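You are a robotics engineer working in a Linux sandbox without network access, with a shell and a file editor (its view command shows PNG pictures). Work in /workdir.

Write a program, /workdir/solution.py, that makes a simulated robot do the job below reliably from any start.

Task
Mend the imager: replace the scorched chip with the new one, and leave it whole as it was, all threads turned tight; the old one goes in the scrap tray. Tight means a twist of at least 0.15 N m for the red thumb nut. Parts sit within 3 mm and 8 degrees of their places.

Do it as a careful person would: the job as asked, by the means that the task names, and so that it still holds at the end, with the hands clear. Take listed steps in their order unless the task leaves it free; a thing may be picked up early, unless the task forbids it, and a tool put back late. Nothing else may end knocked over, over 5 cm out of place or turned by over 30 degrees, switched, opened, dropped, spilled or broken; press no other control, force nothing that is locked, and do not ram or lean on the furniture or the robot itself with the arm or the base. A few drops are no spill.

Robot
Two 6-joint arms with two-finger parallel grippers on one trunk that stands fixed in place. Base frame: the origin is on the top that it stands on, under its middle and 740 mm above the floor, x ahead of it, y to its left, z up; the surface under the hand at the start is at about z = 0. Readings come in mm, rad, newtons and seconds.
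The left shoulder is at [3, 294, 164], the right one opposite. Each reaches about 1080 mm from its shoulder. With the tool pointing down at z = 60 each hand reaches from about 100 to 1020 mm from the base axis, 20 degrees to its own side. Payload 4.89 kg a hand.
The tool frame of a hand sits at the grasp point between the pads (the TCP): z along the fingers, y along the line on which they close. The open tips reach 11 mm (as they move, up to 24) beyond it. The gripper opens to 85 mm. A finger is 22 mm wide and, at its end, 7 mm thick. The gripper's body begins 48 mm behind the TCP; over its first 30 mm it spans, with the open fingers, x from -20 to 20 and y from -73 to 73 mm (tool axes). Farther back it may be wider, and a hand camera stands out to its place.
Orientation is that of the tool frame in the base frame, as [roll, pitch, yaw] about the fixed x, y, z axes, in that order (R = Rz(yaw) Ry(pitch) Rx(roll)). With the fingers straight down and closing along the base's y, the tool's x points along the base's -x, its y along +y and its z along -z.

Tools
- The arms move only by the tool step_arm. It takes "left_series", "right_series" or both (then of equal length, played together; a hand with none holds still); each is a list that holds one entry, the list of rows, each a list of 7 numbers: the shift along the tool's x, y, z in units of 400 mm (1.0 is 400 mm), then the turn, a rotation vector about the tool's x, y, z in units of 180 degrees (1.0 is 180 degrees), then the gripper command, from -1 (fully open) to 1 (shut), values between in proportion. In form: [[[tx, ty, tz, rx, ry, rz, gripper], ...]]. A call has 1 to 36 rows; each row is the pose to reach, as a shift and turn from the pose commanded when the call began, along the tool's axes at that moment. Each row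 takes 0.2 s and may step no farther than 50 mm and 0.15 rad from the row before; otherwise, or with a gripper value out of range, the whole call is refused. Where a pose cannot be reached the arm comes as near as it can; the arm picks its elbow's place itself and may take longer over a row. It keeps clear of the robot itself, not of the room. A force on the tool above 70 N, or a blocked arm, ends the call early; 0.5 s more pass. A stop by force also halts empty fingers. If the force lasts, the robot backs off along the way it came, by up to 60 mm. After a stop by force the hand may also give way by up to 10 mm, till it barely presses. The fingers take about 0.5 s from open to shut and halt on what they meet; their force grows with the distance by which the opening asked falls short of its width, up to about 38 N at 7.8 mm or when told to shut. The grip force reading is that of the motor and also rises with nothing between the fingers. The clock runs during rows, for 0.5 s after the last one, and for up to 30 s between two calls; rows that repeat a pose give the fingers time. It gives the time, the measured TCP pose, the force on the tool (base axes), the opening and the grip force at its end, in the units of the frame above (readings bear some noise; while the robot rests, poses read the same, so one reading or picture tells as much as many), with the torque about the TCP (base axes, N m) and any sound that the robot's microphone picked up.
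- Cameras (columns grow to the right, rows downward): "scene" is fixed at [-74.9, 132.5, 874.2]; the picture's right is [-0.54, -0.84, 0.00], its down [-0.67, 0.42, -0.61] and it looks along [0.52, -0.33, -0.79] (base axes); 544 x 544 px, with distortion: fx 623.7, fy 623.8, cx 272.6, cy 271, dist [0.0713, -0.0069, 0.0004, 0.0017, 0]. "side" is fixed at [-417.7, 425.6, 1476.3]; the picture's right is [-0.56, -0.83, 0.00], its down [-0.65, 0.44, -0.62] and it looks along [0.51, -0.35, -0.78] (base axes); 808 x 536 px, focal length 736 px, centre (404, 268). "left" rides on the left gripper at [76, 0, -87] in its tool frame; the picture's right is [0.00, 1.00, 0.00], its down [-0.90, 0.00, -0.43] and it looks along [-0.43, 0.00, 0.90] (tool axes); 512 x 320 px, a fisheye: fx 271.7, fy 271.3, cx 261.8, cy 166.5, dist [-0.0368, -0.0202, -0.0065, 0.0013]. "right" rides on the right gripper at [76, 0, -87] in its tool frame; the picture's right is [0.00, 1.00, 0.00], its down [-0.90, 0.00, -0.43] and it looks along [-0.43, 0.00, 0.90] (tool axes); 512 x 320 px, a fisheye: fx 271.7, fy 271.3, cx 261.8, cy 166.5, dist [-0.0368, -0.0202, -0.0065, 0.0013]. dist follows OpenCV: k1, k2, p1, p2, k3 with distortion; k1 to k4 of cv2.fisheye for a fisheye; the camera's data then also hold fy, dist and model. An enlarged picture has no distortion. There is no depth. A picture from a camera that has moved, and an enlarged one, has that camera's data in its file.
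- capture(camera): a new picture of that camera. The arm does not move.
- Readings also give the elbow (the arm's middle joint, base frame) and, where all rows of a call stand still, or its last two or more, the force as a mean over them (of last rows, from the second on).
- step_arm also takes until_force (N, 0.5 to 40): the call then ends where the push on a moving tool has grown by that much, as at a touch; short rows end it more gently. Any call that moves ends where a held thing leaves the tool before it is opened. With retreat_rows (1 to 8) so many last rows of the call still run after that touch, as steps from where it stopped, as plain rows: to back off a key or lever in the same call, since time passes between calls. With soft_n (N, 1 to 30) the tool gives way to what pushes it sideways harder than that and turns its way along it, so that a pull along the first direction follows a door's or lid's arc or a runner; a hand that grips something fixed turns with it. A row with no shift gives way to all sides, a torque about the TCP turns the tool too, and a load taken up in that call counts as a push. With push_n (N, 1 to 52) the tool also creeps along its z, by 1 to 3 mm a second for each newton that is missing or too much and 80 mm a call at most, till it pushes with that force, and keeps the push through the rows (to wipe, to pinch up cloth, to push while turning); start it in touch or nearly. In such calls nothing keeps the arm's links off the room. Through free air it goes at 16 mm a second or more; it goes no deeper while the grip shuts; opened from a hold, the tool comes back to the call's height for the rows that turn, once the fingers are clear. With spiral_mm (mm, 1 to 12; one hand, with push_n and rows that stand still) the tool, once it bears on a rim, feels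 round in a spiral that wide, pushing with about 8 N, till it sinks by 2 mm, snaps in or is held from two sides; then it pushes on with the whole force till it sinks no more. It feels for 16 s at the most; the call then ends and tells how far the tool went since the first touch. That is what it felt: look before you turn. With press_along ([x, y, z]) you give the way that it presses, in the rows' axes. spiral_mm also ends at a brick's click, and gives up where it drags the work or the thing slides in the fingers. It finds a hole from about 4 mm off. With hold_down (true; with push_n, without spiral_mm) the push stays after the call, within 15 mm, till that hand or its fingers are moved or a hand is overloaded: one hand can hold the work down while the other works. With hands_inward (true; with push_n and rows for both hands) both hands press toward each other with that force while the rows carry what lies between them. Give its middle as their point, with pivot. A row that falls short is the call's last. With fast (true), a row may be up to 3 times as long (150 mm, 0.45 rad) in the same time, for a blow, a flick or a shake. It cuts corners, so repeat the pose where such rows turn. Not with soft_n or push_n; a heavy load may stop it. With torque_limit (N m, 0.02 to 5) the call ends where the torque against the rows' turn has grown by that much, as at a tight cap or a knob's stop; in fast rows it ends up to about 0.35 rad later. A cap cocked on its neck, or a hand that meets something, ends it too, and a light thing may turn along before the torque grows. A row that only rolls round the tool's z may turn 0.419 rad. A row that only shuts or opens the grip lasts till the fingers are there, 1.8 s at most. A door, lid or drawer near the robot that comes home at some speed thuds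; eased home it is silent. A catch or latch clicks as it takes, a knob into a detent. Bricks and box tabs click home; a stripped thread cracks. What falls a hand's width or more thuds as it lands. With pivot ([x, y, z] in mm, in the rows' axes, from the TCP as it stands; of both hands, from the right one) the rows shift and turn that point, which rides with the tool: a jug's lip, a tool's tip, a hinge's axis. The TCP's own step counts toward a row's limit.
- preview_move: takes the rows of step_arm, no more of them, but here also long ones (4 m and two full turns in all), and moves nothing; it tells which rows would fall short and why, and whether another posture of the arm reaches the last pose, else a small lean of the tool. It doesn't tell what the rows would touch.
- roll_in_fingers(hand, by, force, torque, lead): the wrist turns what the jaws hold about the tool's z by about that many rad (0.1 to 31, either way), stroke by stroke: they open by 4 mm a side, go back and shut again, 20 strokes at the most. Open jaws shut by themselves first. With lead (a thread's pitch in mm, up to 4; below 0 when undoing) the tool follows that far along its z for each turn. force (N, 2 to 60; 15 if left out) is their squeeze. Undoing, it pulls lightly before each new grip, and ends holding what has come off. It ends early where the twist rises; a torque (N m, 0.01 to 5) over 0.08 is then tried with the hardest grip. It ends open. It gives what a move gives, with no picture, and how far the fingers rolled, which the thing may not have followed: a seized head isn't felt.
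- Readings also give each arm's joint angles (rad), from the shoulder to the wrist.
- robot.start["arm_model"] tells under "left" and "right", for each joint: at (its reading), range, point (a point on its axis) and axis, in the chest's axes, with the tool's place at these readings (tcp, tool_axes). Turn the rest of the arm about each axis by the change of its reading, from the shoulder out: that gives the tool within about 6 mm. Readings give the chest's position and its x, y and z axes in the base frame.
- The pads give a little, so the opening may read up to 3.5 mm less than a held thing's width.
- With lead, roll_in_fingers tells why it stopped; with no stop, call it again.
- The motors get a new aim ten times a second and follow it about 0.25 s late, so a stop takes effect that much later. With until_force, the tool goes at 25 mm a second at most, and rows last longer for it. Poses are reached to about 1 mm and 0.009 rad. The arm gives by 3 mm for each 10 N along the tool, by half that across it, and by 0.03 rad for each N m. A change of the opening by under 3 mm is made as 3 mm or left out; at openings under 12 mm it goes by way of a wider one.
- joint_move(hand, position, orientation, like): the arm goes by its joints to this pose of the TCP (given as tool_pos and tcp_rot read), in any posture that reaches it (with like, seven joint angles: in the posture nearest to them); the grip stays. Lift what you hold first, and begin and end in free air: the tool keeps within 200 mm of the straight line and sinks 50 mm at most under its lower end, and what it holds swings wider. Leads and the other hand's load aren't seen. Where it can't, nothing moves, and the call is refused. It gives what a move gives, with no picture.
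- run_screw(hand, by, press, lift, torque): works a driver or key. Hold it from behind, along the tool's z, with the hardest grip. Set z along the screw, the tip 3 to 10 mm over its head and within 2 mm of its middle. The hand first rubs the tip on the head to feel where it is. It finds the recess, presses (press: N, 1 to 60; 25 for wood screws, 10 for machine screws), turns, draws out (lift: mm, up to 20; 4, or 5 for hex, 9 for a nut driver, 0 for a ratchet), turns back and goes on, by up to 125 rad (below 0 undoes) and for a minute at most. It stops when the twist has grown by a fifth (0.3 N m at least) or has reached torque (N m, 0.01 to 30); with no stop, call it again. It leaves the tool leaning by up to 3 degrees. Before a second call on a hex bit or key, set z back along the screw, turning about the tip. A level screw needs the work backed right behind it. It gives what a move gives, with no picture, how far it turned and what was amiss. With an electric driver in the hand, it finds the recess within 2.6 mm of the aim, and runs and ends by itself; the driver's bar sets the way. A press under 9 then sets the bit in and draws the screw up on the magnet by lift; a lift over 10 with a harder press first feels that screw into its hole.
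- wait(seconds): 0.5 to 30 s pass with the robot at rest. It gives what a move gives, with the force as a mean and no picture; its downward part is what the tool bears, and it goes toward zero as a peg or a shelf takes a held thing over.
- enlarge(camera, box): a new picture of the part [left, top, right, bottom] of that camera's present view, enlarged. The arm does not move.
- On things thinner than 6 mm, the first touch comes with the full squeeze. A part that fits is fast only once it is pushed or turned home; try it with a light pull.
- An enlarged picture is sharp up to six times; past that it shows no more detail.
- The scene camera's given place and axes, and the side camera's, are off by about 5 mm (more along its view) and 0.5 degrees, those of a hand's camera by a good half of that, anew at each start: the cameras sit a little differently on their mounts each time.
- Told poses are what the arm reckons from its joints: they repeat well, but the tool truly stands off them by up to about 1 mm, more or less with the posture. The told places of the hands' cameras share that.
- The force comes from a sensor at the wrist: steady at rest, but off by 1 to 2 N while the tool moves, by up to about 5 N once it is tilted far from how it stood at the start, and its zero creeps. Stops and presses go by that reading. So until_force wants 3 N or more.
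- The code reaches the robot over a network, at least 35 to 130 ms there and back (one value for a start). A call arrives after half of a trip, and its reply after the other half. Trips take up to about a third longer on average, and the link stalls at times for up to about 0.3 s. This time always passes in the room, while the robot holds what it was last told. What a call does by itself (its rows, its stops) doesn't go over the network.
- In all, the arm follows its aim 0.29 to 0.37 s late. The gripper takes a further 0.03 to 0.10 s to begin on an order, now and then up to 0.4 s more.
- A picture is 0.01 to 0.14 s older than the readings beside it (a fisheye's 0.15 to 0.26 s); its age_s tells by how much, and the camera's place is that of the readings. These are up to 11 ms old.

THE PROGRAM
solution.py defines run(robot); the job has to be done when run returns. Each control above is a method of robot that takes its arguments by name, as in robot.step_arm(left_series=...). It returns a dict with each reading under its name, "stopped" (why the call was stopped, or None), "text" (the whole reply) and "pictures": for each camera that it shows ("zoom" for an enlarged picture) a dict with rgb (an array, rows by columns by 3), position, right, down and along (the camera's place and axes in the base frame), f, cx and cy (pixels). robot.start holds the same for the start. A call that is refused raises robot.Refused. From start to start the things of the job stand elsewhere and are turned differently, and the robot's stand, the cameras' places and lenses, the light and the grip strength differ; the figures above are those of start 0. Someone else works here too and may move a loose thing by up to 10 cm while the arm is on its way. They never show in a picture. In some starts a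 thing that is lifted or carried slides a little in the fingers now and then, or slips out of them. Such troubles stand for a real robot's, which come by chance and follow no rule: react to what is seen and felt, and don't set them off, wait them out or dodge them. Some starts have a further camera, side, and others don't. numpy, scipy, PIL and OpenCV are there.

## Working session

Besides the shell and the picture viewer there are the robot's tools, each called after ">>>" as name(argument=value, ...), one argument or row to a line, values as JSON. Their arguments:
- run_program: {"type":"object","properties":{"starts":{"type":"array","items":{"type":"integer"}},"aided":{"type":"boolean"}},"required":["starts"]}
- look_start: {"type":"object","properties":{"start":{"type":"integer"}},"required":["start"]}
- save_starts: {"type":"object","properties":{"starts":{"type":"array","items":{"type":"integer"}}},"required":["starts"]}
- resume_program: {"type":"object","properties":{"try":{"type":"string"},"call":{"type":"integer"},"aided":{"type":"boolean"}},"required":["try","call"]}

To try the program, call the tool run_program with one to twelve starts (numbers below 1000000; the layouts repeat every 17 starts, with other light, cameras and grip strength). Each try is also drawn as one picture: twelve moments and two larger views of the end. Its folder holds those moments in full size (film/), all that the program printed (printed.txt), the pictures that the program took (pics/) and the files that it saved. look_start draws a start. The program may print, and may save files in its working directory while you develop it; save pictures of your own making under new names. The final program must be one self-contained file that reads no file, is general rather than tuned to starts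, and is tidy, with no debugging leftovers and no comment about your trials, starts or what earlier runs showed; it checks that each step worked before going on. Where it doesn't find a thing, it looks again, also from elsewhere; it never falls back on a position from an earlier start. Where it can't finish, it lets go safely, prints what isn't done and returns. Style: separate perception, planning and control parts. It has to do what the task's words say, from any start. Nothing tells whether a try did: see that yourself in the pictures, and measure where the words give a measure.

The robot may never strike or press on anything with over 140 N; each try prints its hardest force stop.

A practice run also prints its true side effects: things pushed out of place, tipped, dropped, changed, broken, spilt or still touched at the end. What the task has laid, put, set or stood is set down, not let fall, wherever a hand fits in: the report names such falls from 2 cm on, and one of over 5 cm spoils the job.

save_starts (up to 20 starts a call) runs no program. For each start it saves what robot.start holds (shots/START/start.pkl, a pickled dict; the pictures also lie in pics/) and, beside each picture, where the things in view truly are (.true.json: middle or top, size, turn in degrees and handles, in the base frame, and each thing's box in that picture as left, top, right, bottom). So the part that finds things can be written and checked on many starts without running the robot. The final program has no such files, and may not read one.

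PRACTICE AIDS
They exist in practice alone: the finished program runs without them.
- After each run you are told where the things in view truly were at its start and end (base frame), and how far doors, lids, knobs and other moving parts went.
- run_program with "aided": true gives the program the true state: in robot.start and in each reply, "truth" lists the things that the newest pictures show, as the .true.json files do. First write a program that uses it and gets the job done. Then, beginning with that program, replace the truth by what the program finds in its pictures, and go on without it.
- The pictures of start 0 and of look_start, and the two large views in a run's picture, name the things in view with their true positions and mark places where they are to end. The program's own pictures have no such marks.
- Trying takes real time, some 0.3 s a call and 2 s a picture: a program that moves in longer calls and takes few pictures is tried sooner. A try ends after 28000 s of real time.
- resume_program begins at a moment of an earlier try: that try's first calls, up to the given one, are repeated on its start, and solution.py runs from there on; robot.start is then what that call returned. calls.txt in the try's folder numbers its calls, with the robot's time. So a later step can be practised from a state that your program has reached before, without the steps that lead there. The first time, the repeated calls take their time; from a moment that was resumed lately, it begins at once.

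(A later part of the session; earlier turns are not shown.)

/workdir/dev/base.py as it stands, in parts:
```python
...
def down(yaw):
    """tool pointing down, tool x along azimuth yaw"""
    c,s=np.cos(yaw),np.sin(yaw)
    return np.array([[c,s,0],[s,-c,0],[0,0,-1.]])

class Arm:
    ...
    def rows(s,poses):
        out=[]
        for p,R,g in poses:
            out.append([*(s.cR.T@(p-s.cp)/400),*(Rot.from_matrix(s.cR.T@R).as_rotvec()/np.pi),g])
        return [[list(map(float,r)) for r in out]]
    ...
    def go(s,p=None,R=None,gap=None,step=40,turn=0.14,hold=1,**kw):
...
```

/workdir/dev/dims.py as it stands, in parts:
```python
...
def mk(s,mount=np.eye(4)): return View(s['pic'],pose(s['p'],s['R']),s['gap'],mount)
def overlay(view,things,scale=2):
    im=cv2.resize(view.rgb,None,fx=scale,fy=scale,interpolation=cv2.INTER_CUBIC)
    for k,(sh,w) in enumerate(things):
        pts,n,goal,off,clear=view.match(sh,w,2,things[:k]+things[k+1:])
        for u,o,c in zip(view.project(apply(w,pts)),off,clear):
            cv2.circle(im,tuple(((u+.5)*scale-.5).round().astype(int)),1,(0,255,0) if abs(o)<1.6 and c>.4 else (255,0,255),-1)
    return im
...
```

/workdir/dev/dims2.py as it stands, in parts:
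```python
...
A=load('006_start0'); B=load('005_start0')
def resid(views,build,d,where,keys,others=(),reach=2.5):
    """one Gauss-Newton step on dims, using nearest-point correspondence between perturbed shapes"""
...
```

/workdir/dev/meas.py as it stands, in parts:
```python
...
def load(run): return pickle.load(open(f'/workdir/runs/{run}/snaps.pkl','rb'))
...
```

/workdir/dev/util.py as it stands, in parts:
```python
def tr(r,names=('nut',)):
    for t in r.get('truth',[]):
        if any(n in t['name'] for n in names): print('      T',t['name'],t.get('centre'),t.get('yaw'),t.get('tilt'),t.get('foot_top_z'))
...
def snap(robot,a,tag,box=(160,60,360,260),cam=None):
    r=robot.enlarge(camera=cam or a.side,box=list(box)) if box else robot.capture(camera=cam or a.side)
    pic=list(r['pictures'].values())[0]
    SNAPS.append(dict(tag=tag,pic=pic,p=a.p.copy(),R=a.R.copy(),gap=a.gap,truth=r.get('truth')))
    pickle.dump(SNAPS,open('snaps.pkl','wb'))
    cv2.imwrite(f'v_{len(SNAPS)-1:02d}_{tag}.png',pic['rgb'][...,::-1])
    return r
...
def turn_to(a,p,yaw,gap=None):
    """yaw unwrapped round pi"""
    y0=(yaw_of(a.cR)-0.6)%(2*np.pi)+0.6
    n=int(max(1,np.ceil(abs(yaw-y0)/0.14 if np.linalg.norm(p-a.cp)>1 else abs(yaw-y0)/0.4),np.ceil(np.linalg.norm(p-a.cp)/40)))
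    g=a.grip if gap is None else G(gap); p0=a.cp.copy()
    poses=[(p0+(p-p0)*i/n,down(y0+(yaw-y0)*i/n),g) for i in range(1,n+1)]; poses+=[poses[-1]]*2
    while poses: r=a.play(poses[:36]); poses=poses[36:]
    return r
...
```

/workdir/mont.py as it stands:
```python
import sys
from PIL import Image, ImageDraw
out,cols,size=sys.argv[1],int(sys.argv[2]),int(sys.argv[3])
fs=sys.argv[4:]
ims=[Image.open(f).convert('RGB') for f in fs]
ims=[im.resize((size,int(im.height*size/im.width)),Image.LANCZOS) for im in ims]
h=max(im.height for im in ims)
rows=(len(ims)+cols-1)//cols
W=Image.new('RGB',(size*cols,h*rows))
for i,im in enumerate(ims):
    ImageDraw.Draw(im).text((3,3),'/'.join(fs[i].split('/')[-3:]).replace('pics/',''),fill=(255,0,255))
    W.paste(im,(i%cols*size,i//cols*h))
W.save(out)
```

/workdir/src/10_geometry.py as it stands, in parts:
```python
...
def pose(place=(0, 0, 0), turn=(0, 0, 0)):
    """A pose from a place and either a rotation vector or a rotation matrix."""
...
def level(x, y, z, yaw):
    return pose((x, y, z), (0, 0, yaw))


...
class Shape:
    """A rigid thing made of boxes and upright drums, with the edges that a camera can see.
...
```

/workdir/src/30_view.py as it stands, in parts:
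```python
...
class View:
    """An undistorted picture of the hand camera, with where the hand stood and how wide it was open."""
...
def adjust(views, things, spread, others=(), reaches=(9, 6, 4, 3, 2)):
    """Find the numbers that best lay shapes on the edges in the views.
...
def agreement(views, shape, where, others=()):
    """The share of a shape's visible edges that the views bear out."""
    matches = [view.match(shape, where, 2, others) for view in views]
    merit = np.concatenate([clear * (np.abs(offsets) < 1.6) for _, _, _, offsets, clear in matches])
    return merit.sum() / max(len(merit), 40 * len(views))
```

View /tmp/a.png

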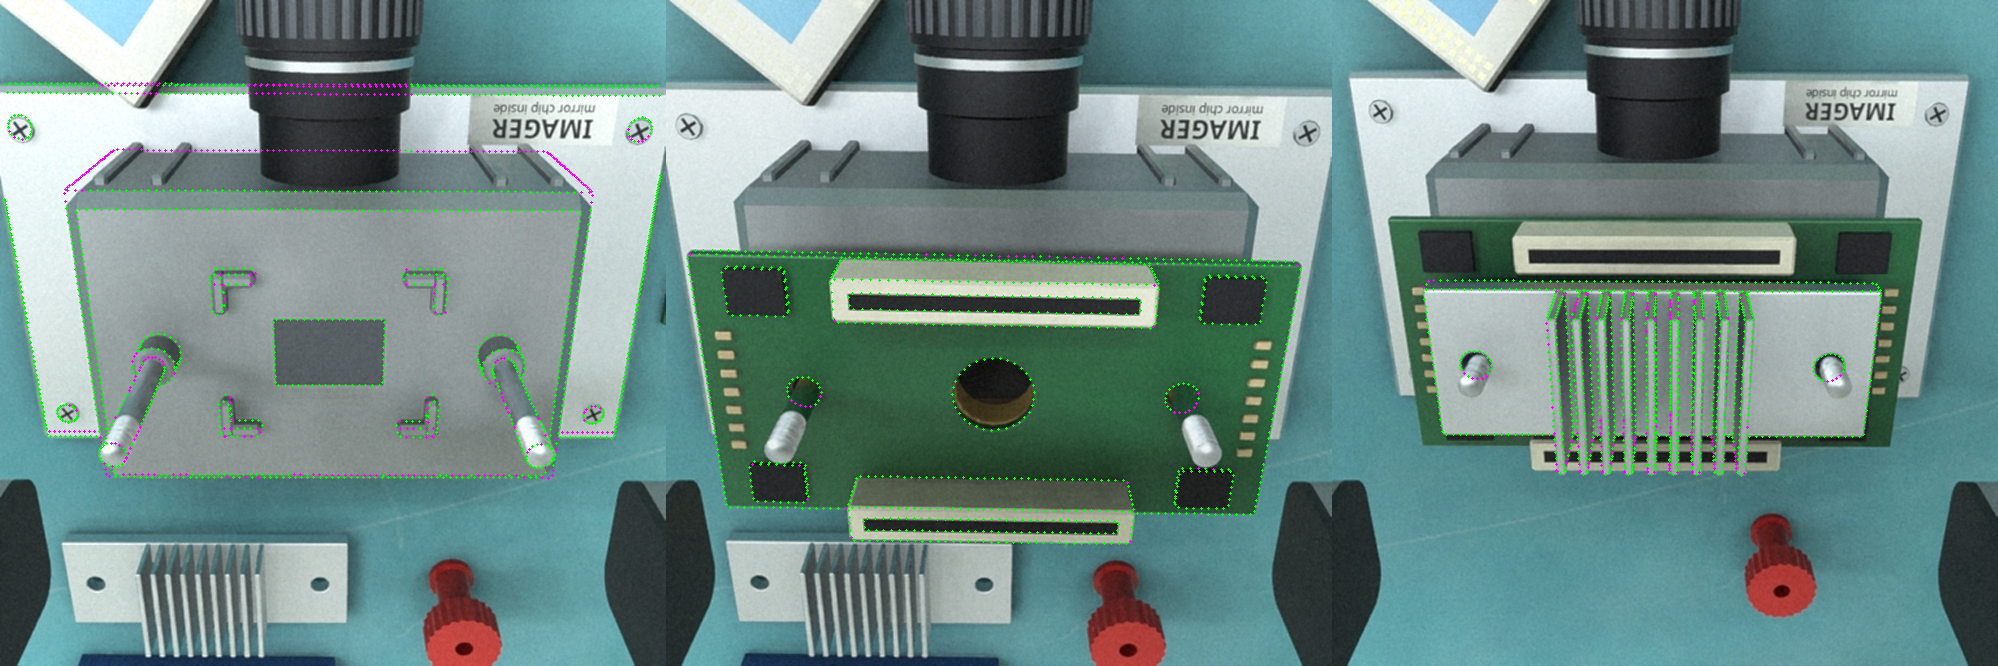

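```bash
cd /workdir; cat > dev/dims4.py <<'E'
exec(open('/workdir/dev/dims2.py').read().split("if __name__=='__main__':\n    views")[0])
import json
m0=np.load('/tmp/m1.npy'); M=pose(m0[:3],m0[3:6]); I=level(m0[6],m0[7],0,m0[8])
v0=mk(A[17]); N=inv(v0.tool)@v0.told; print(N.round(3))
def fv(f,gap=85):
    j=json.load(open(f+'.json')); j={k:np.array(v) for k,v in j.items()}; j['rgb']=cv2.imread(f+'.png')[...,::-1].copy()
    v=View(j,np.eye(4),gap,M); v.tool=v.told@inv(N); return v
views=[fv(f'/workdir/runs/002_start0/pics/{n}_zoom') for n in ('012','014','018')]
build=lambda d:Shape(drums=[(0,0,d['hr'],d['h0'],32),(0,0,d['nr'],d['f1'],d['h0']),(0,0,d['fr'],0,d['f1'])],rings=[(0,0,32,d['br'])])
for s in (1,-1):
    d=dict(hr=11.2,h0=18,nr=5.5,f1=3,fr=7.5,br=2.5); w=I@pose((37*s,0,85))
    for it in range(7):
        sh=build(d); x=adjust(views,lambda x:[(sh,w@pose(x[:3]))],[1,1,.3],reaches=(5,3,2)); w=w@pose(x[:3])
        d=resid(views,build,d,[w]*3,list(d),reach=5 if it<3 else 2.5)
    print((inv(I)@w)[:3,3].round(2),w[:3,3].round(2),agreement(views,build(d),w),{k:round(float(v),2) for k,v in d.items()})
ims=[overlay(v,[(build(d),I@pose((37*s,0,85))) for s in (1,-1)],2)[500:850] for v in views[:1]]+[overlay(views[1],[(build(d),I@pose((37*s,0,85))) for s in (1,-1)],2)[674:]]
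cv2.imwrite('/tmp/a.png',np.vstack(ims)[...,::-1])
E
python3 dev/dims4.py
cat > dev/e8.py <<'E'
def run(robot):
    a=Arm(robot,'right'); Y=3*np.pi/2
    # the hand from the side, and free turning near the mast
    a.go([342,-100,300]); turn_to(a,np.array([520,-330,420.]),np.pi*1.32,34); snap(robot,a,'hand',(330,0,544,214),'scene')
    turn_to(a,np.array([520,-330,420.]),np.pi*0.82,34); snap(robot,a,'hand',(330,0,544,214),'scene')
    turn_to(a,np.array([400,-335,150.]),np.pi,34)
    for P in ([145,-86],[100,-50],[60,-30]):
        poses=[(np.array([*P,200.]),down(np.pi),0)]+[(np.array([*P,130.]),down(np.pi+d),0) for d in (0,-.5,-1,-1.5,-1,0,1,2,2.5,3,3.4)]
        print(P,robot.preview_move(right_series=a.rows(poses))['text'][:260])
    turn_to(a,np.array([401,-335,150.]),Y,48); a.go([401,-335,31.5]); a.go(gap=0,hold=3); a.go([401,-335,140]); a.go([342.2,-100.5,140]); snap(robot,a,'held_chip',(170,130,360,320))
    for dx,dy in ((0,0),(1,0),(1.6,0),(2.3,0),(-1,0),(-1.6,0),(-2.3,0),(0,1),(0,1.6),(0,2.3),(0,-1),(0,-1.6),(0,-2.3),(0,0)):
        a.go([342.2+dx,-100.5+dy,88],step=10); p=a.p.copy(); r=a.go([342.2+dx,-100.5+dy,75],until_force=6,step=2,hold=0); print(dx,dy,p,'->',a.p,a.F); a.go(a.cp+[0,0,10])
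    a.go([342.2,-100.5,75],until_force=4,step=2,hold=0); a.go(gap=44,hold=2); a.go([342,-100,150]); r=snap(robot,a,'seat'); tr(r,('scorched',))
    turn_to(a,np.array([240.3,50,150.]),Y,52); a.go([240.3,50,24.5]); a.go(gap=0,hold=3); a.go([240.3,50,140]); a.go([342.2,-100.5,140]); snap(robot,a,'held_frame',(130,40,410,320))
    for dx,dy in ((0,0),(1.5,0),(2.5,0),(3.5,0),(0,1.5),(0,2.5),(0,3.5),(0,-2.5),(0,0)):
        a.go([342.2+dx,-100.5+dy,124],step=10); p=a.p.copy(); r=a.go([342.2+dx,-100.5+dy,82],until_force=8,step=4,hold=0); print(dx,dy,p,'->',a.p,a.F); a.go([*a.cp[:2],124],step=8)
    a.go([342.2,-100.5,82],until_force=5,step=4,hold=0); a.go(gap=52,hold=2); a.go([342,-100,150]); r=snap(robot,a,'frame'); tr(r,('frame',))
E
cat dev/base.py dev/util.py dev/e8.py > solution.py
```

```text
[[  0.     -0.903  -0.43   76.541]
 [  1.      0.     -0.     -1.182]
 [  0.     -0.43    0.903 -86.329]
 [  0.      0.      0.      1.   ]]
[37.08  0.09 85.06] [ 341.85 -138.04   85.06] 0.7833086366390897 {'hr': 11.21, 'h0': 22.17, 'nr': 4.99, 'f1': 0.27, 'fr': 7.47, 'br': 2.66}
[-36.93   0.11  84.71] [342.41 -64.03  84.71] 0.8553096554403508 {'hr': 11.26, 'h0': 22.32, 'nr': 5.17, 'f1': 0.14, 'fr': 7.44, 'br': 2.68}
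```

>>> resume_program(
  try="006_start0",
  call=200,
  aided=true,
)

```text
start 0: the program ran to its end; ended at 506 s after 98 calls; force stops 1, the hardest at 87 N; side effects: imager board is still touched; picture: runs/009_start0/film.png
truly, at the start (base frame, mm): new chip middle [271.0, -152.0, 9.0], turned 52.0 degrees; chip driver board middle [342.0, -100.0, 76.0], turned -90.0 degrees; backing plate middle [342.0, -100.0, 76.0], turned -90.0 degrees; finned chip cooler middle [342.0, -100.0, 90.0], turned -90.0 degrees; red thumb nut middle [342.0, -63.0, 101.0], turned -90.0 degrees; red thumb nut middle [342.0, -137.0, 101.0], turned -90.0 degrees; scrap tray top [400.0, -335.0, 4.0], turned -90.0 degrees; imager leaflet middle [643.0, -51.0, 133.0], turned -82.0 degrees; scrap tray middle [400.0, -335.0, 13.0], turned -90.0 degrees; chip carrier middle [275.0, -315.0, 6.0], turned -90.0 degrees
truly, at the end (base frame, mm): new chip middle [271.0, -152.0, 9.0], turned 52.0 degrees; contact frame middle [343.0, -99.0, 66.0], turned -90.0 degrees; chip driver board middle [343.0, -98.0, 129.0], turned -90.0 degrees; backing plate middle [500.0, -144.0, 4.0], turned -91.0 degrees; finned chip cooler middle [449.0, -141.0, 10.0], turned -90.0 degrees; red thumb nut middle [450.0, 71.0, 10.0], turned 59.0 degrees; red thumb nut middle [450.0, -60.0, 16.0], turned 96.0 degrees; scorched chip middle [342.0, -100.0, 57.0], turned -90.0 degrees; scrap tray top [400.0, -335.0, 4.0], turned -90.0 degrees; imager leaflet middle [643.0, -51.0, 133.0], turned -82.0 degrees; chip carrier middle [275.0, -315.0, 6.0], turned -90.0 degrees; scrap tray middle [400.0, -335.0, 13.0], turned -90.0 degrees
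[145, -86] right hand would fall short: row 12 (row 12: joint 6 at its end (1 is at the shoulder); short by 1.0 mm and 0.75 rad; another posture of the arm reaches the last pose)
[100, -50] right hand would fall short: row 12 (row 12: joint 6 at its end (1 is at the shoulder); short by 2.0 mm and 0.908 rad; another posture of the arm reaches the last pose)
[60, -30] right hand would fall short: row 2, 3, 4, 5, 6, 7, 12 (row 2: the arm would meet the robot's body; short by 51.0 mm and 0.0 rad; another posture of the arm reaches the last pose)
0 0 [ 342.5 -100.3   95.8] -> [ 342.5 -100.3   96.2] [ 0.  -1.4  2.8]
1 0 [ 342.5 -100.6   95.6] -> [ 342.8 -100.5   96.1] [ 0.3 -0.5  2.7]
1.6 0 [ 343.4 -101.    95.7] -> [ 343.5 -100.9   96.1] [ 0.  -0.8  2.6]
2.3 0 [ 344.5 -100.6   95.5] -> [ 344.6 -100.5   95.9] [ 0.  -0.7  2.5]
-1 0 [ 342.8 -100.5   95.9] -> [ 342.3 -100.    96.4] [ 1.3 -1.5  2.3]
-1.6 0 [ 340.5 -101.    95.8] -> [ 340.7 -100.9   96.3] [-0.5 -1.2  2.2]
-2.3 0 [ 339.5 -100.2   95.5] -> [ 339.6 -100.2   96. ] [ 0.4 -1.1  2.8]
0 1 [340.2 -99.7  95.7] -> [340.7 -99.5  96.2] [-0.6 -1.2  3.2]
0 1.6 [342.3 -99.4  95.8] -> [342.5 -99.3  96.3] [ 0.6 -0.8  2.4]
0 2.3 [342.7 -98.4  95.6] -> [342.9 -98.6  96.1] [ 0.  -0.8  2.5]
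0 -1 [342.1 -99.7  95.7] -> [342.1 -99.8  96.2] [ 0.2 -0.9  2.7]
0 -1.6 [ 342.8 -102.3   95.6] -> [ 342.8 -102.2   96.1] [-0.1 -0.9  2.4]
0 -2.3 [ 342.  -103.    95.6] -> [ 342.2 -102.9   96.1] [ 0.  -1.   2.5]
0 0 [ 342.  -101.9   95.7] -> [ 342.2 -101.8   96.2] [-0.1 -0.9  2.6]
      T scorched chip [342.0, -100.0, 57.0] -90.0 0 [52.0, 62.0]
0 0 [342.1 -99.8 123.9] -> [342.4 -99.6  96.2] [ 0.3 -0.9  0.8]
1.5 0 [ 343.9 -101.1  123.8] -> [ 344.1 -100.9   96.1] [ 0.4 -1.   0.7]
2.5 0 [ 343.9 -100.9  123.6] -> [ 344.4 -101.    96.2] [ 0.5 -0.6  0.7]
3.5 0 [ 345.6 -100.6  123.2] -> [ 345.6 -100.7   96.2] [ 0.2 -0.3  0.7]
0 1.5 [341.8 -98.6 123.7] -> [342.  -98.5  96.4] [ 0.5 -0.6  0.9]
0 2.5 [342.4 -97.5 123.4] -> [342.1 -98.2  96.1] [-0.3 -0.8  0.6]
0 3.5 [343.  -97.2 124.1] -> [342.9 -97.   96.3] [ 0.7 -0.8  0.4]
0 -2.5 [ 341.6 -102.7  123.5] -> [ 341.8 -102.7   96. ] [ 0.6 -0.7  0.3]
0 0 [ 341.9 -100.3  124.2] -> [ 342.2 -100.3   96.1] [ 0.7 -0.6  0.7]
      T contact frame [343.0, -99.0, 66.0] -90.0 0 [62.0, 70.0]
```

```bash
cd /workdir; P=runs/009_start0; head -8 $P/printed.txt | cut -c1-300; python3 mont.py /tmp/b.png 2 640 $P/v_00* $P/v_01* ; python3 mont.py /tmp/c.png 1 1280 /tmp/b.png; tail -2 $P/calls.txt
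```

```text
[145, -86] right hand would fall short: row 12 (row 12: joint 6 at its end (1 is at the shoulder); short by 1.0 mm and 0.75 rad; another posture of the arm reaches the last pose)
[100, -50] right hand would fall short: row 12 (row 12: joint 6 at its end (1 is at the shoulder); short by 2.0 mm and 0.908 rad; another posture of the arm reaches the last pose)
[60, -30] right hand would fall short: row 2, 3, 4, 5, 6, 7, 12 (row 2: the arm would meet the robot's body; short by 51.0 mm and 0.0 rad; another posture of the arm reaches the last pose)
0 0 [ 342.5 -100.3   95.8] -> [ 342.5 -100.3   96.2] [ 0.  -1.4  2.8]
1 0 [ 342.5 -100.6   95.6] -> [ 342.8 -100.5   96.1] [ 0.3 -0.5  2.7]
1.6 0 [ 343.4 -101.    95.7] -> [ 343.5 -100.9   96.1] [ 0.  -0.8  2.6]
2.3 0 [ 344.5 -100.6   95.5] -> [ 344.6 -100.5   95.9] [ 0.  -0.7  2.5]
-1 0 [ 342.8 -100.5   95.9] -> [ 342.3 -100.    96.4] [ 1.3 -1.5  2.3]
297 505.4 s step_arm
298 505.5 s enlarge
```

View /tmp/a.png

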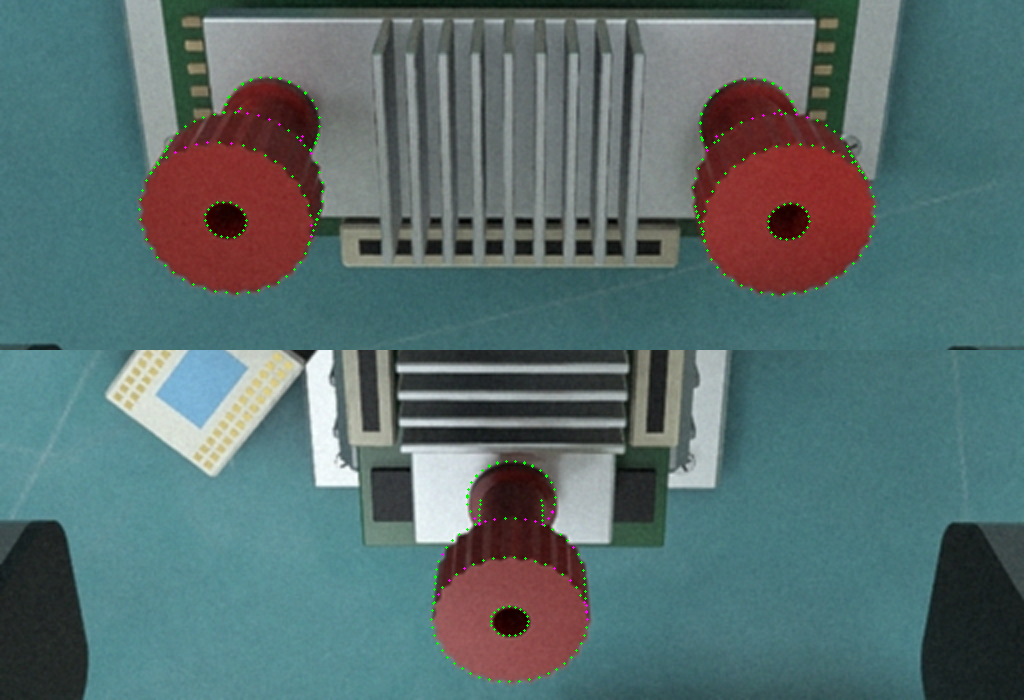

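View /tmp/b.png

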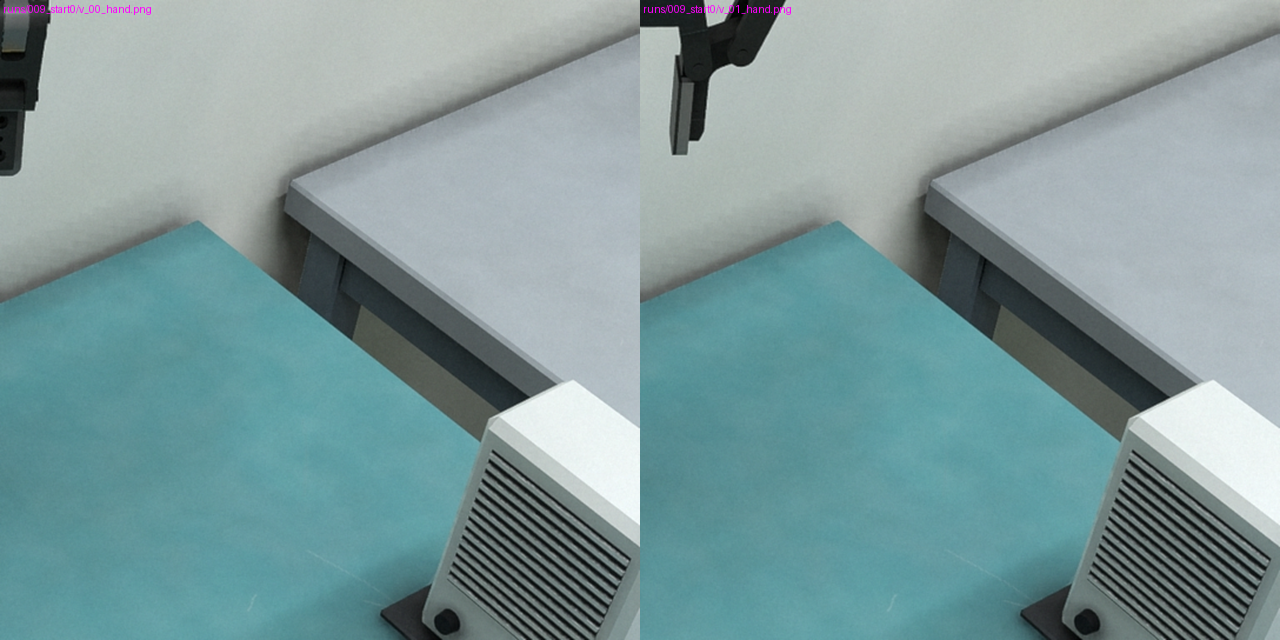

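```bash
cd /workdir; ls; ls runs runs/009_start0 dev src; cat dev/base.py dev/util.py; cat dev/e8.py
```

```text
dev
mont.py
pics
runs
shots
solution.py
src
start0
tab.py
dev:
base.py
dims.py
dims2.py
dims3.py
dims4.py
e1.py
e2.py
e3.py
e4.py
e5.py
e6.py
e7.py
e8.py
meas.py
util.py

runs:
002_start0
003_start0
004_start0
005_start0
006_start0
007_start10
007_start12
007_start14
007_start2
008_start1
008_start103
008_start120
008_start137
008_start154
008_start171
008_start18
008_start188
008_start35
008_start52
008_start69
008_start86
009_start0

runs/009_start0:
calls.txt
film
film.png
pics
printed.txt
snaps.pkl
solution.py
v_00_hand.png
v_01_hand.png
v_02_held_chip.png
v_03_seat.png
v_04_held_frame.png
v_05_frame.png

src:
00_head.py
10_geometry.py
30_view.py
import numpy as np, cv2, pickle
from scipy.spatial.transform import Rotation as Rot, Slerp

def down(yaw):
    """tool pointing down, tool x along azimuth yaw"""
    c,s=np.cos(yaw),np.sin(yaw)
    return np.array([[c,s,0],[s,-c,0],[0,0,-1.]])

class Arm:
    def __init__(s,robot,side):
        s.robot=robot; s.side=side; s.grip=-1.; s.take(robot.start); s.sync()
    def take(s,r):
        s.last=r
        s.p=np.array(r[s.side+'_tool_pos'],float); s.R=Rot.from_euler('xyz',r[s.side+'_tcp_rot']).as_matrix()
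        s.gap=r[s.side+'_finger_gap']; s.F=np.array(r[s.side+'_wrist_force']); s.q=r[s.side+'_joint angles']
        return r
    def sync(s): s.cp=s.p.copy(); s.cR=s.R.copy()
    def rows(s,poses):
        out=[]
        for p,R,g in poses:
            out.append([*(s.cR.T@(p-s.cp)/400),*(Rot.from_matrix(s.cR.T@R).as_rotvec()/np.pi),g])
        return [[list(map(float,r)) for r in out]]
    def play(s,poses,**kw):
        r=s.robot.step_arm(**{s.side+'_series':s.rows(poses)},**kw); s.take(r)
        if r['stopped']: s.sync()
        else: s.cp,s.cR=poses[-1][0].copy(),poses[-1][1].copy()
        s.grip=poses[-1][2]
        return r
    def go(s,p=None,R=None,gap=None,step=40,turn=0.14,hold=1,**kw):
        p=s.cp if p is None else np.array(p,float); R=s.cR if R is None else R
        g=s.grip if gap is None else float(np.clip(1-2*gap/85,-1,1))
        rv=Rot.from_matrix(s.cR.T@R).as_rotvec()
        n=max(1,int(np.ceil(max(np.linalg.norm(p-s.cp)/step,np.linalg.norm(rv)/turn))))
        poses=[(s.cp+(p-s.cp)*i/n,s.cR@Rot.from_rotvec(rv*i/n).as_matrix(),g) for i in range(1,n+1)]
        poses+=[poses[-1]]*hold
        while poses:
            r=s.play(poses[:36],**kw); poses=poses[36:]
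            if r['stopped']: break
        return r
def say(tag,r):
    print('==',tag,'stopped:',r['stopped']); print('   '+' | '.join(l for l in r['text'].split('\n') if not l.startswith(('left_','chest'))))
def tr(r,names=('nut',)):
    for t in r.get('truth',[]):
        if any(n in t['name'] for n in names): print('      T',t['name'],t.get('centre'),t.get('yaw'),t.get('tilt'),t.get('foot_top_z'))
def say(tag,r,s='right'):
    print('==',tag,'t',r['clock'],'p',r[s+'_tool_pos'],'r',r[s+'_tcp_rot'],'F',r.get(s+'_mean force',r[s+'_wrist_force']),'T',r[s+'_torque'],'gap',r[s+'_finger_gap'],r[s+'_finger_force'],'q7',r[s+'_joint angles'][6],'|',(r['stopped'] or '')[:110], r.get('sound',''))
def G(gap): return float(np.clip(1-2*gap/85,-1,1))
def stroke(a,p,y0,y1,dz,gap,hold=1,**kw):
    n=int(np.ceil(abs(y1-y0)/0.4))
    poses=[(np.array(p)+[0,0,dz*i/n],down(y0+(y1-y0)*i/n),G(gap)) for i in range(1,n+1)]
    return a.play(poses+[poses[-1]]*hold,**kw)
SNAPS=[]
def snap(robot,a,tag,box=(160,60,360,260),cam=None):
    r=robot.enlarge(camera=cam or a.side,box=list(box)) if box else robot.capture(camera=cam or a.side)
    pic=list(r['pictures'].values())[0]
    SNAPS.append(dict(tag=tag,pic=pic,p=a.p.copy(),R=a.R.copy(),gap=a.gap,truth=r.get('truth')))
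    pickle.dump(SNAPS,open('snaps.pkl','wb'))
    cv2.imwrite(f'v_{len(SNAPS)-1:02d}_{tag}.png',pic['rgb'][...,::-1])
    return r
def yaw_of(R): return np.arctan2(R[1,0],R[0,0])
def turn_to(a,p,yaw,gap=None):
    """yaw unwrapped round pi"""
    y0=(yaw_of(a.cR)-0.6)%(2*np.pi)+0.6
    n=int(max(1,np.ceil(abs(yaw-y0)/0.14 if np.linalg.norm(p-a.cp)>1 else abs(yaw-y0)/0.4),np.ceil(np.linalg.norm(p-a.cp)/40)))
    g=a.grip if gap is None else G(gap); p0=a.cp.copy()
    poses=[(p0+(p-p0)*i/n,down(y0+(yaw-y0)*i/n),g) for i in range(1,n+1)]; poses+=[poses[-1]]*2
    while poses: r=a.play(poses[:36]); poses=poses[36:]
    return r
def setdown(a,xy,ztcp,yaw,gap):
    turn_to(a,np.array([*xy,a.cp[2]]),yaw); a.go([*xy,ztcp+6]); r=a.go([*xy,ztcp-6],until_force=4,step=2,hold=0); say('down',r)
    a.go(gap=gap,hold=2); a.go(a.cp+[0,0,60])
def unscrew(a,xy):
    yc=np.pi+0.6; p=np.array([*xy,130.])
    turn_to(a,np.array([*xy,170.]),yc-2.6,40); a.go(p)
    for i in range(20):
        a.go(gap=0,hold=2); r=stroke(a,p,yc-2.6,yc+2.6,0.66,0,hold=0); p=p+[0,0,0.66]
        if i>=5:
            r=a.go(p+[0,0,2.5],hold=3); say('pull',r)
            if r['right_mean force'][2]>-2.5: break
        a.go(p,gap=36,hold=1); stroke(a,p,yc+2.6,yc-2.6,0,36,hold=0)
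    a.go(p+[0,0,30])
def run(robot):
    a=Arm(robot,'right'); Y=3*np.pi/2
    # the hand from the side, and free turning near the mast
    a.go([342,-100,300]); turn_to(a,np.array([520,-330,420.]),np.pi*1.32,34); snap(robot,a,'hand',(330,0,544,214),'scene')
    turn_to(a,np.array([520,-330,420.]),np.pi*0.82,34); snap(robot,a,'hand',(330,0,544,214),'scene')
    turn_to(a,np.array([400,-335,150.]),np.pi,34)
    for P in ([145,-86],[100,-50],[60,-30]):
        poses=[(np.array([*P,200.]),down(np.pi),0)]+[(np.array([*P,130.]),down(np.pi+d),0) for d in (0,-.5,-1,-1.5,-1,0,1,2,2.5,3,3.4)]
        print(P,robot.preview_move(right_series=a.rows(poses))['text'][:260])
    turn_to(a,np.array([401,-335,150.]),Y,48); a.go([401,-335,31.5]); a.go(gap=0,hold=3); a.go([401,-335,140]); a.go([342.2,-100.5,140]); snap(robot,a,'held_chip',(170,130,360,320))
    for dx,dy in ((0,0),(1,0),(1.6,0),(2.3,0),(-1,0),(-1.6,0),(-2.3,0),(0,1),(0,1.6),(0,2.3),(0,-1),(0,-1.6),(0,-2.3),(0,0)):
        a.go([342.2+dx,-100.5+dy,88],step=10); p=a.p.copy(); r=a.go([342.2+dx,-100.5+dy,75],until_force=6,step=2,hold=0); print(dx,dy,p,'->',a.p,a.F); a.go(a.cp+[0,0,10])
    a.go([342.2,-100.5,75],until_force=4,step=2,hold=0); a.go(gap=44,hold=2); a.go([342,-100,150]); r=snap(robot,a,'seat'); tr(r,('scorched',))
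    turn_to(a,np.array([240.3,50,150.]),Y,52); a.go([240.3,50,24.5]); a.go(gap=0,hold=3); a.go([240.3,50,140]); a.go([342.2,-100.5,140]); snap(robot,a,'held_frame',(130,40,410,320))
    for dx,dy in ((0,0),(1.5,0),(2.5,0),(3.5,0),(0,1.5),(0,2.5),(0,3.5),(0,-2.5),(0,0)):
        a.go([342.2+dx,-100.5+dy,124],step=10); p=a.p.copy(); r=a.go([342.2+dx,-100.5+dy,82],until_force=8,step=4,hold=0); print(dx,dy,p,'->',a.p,a.F); a.go([*a.cp[:2],124],step=8)
    a.go([342.2,-100.5,82],until_force=5,step=4,hold=0); a.go(gap=52,hold=2); a.go([342,-100,150]); r=snap(robot,a,'frame'); tr(r,('frame',))
```

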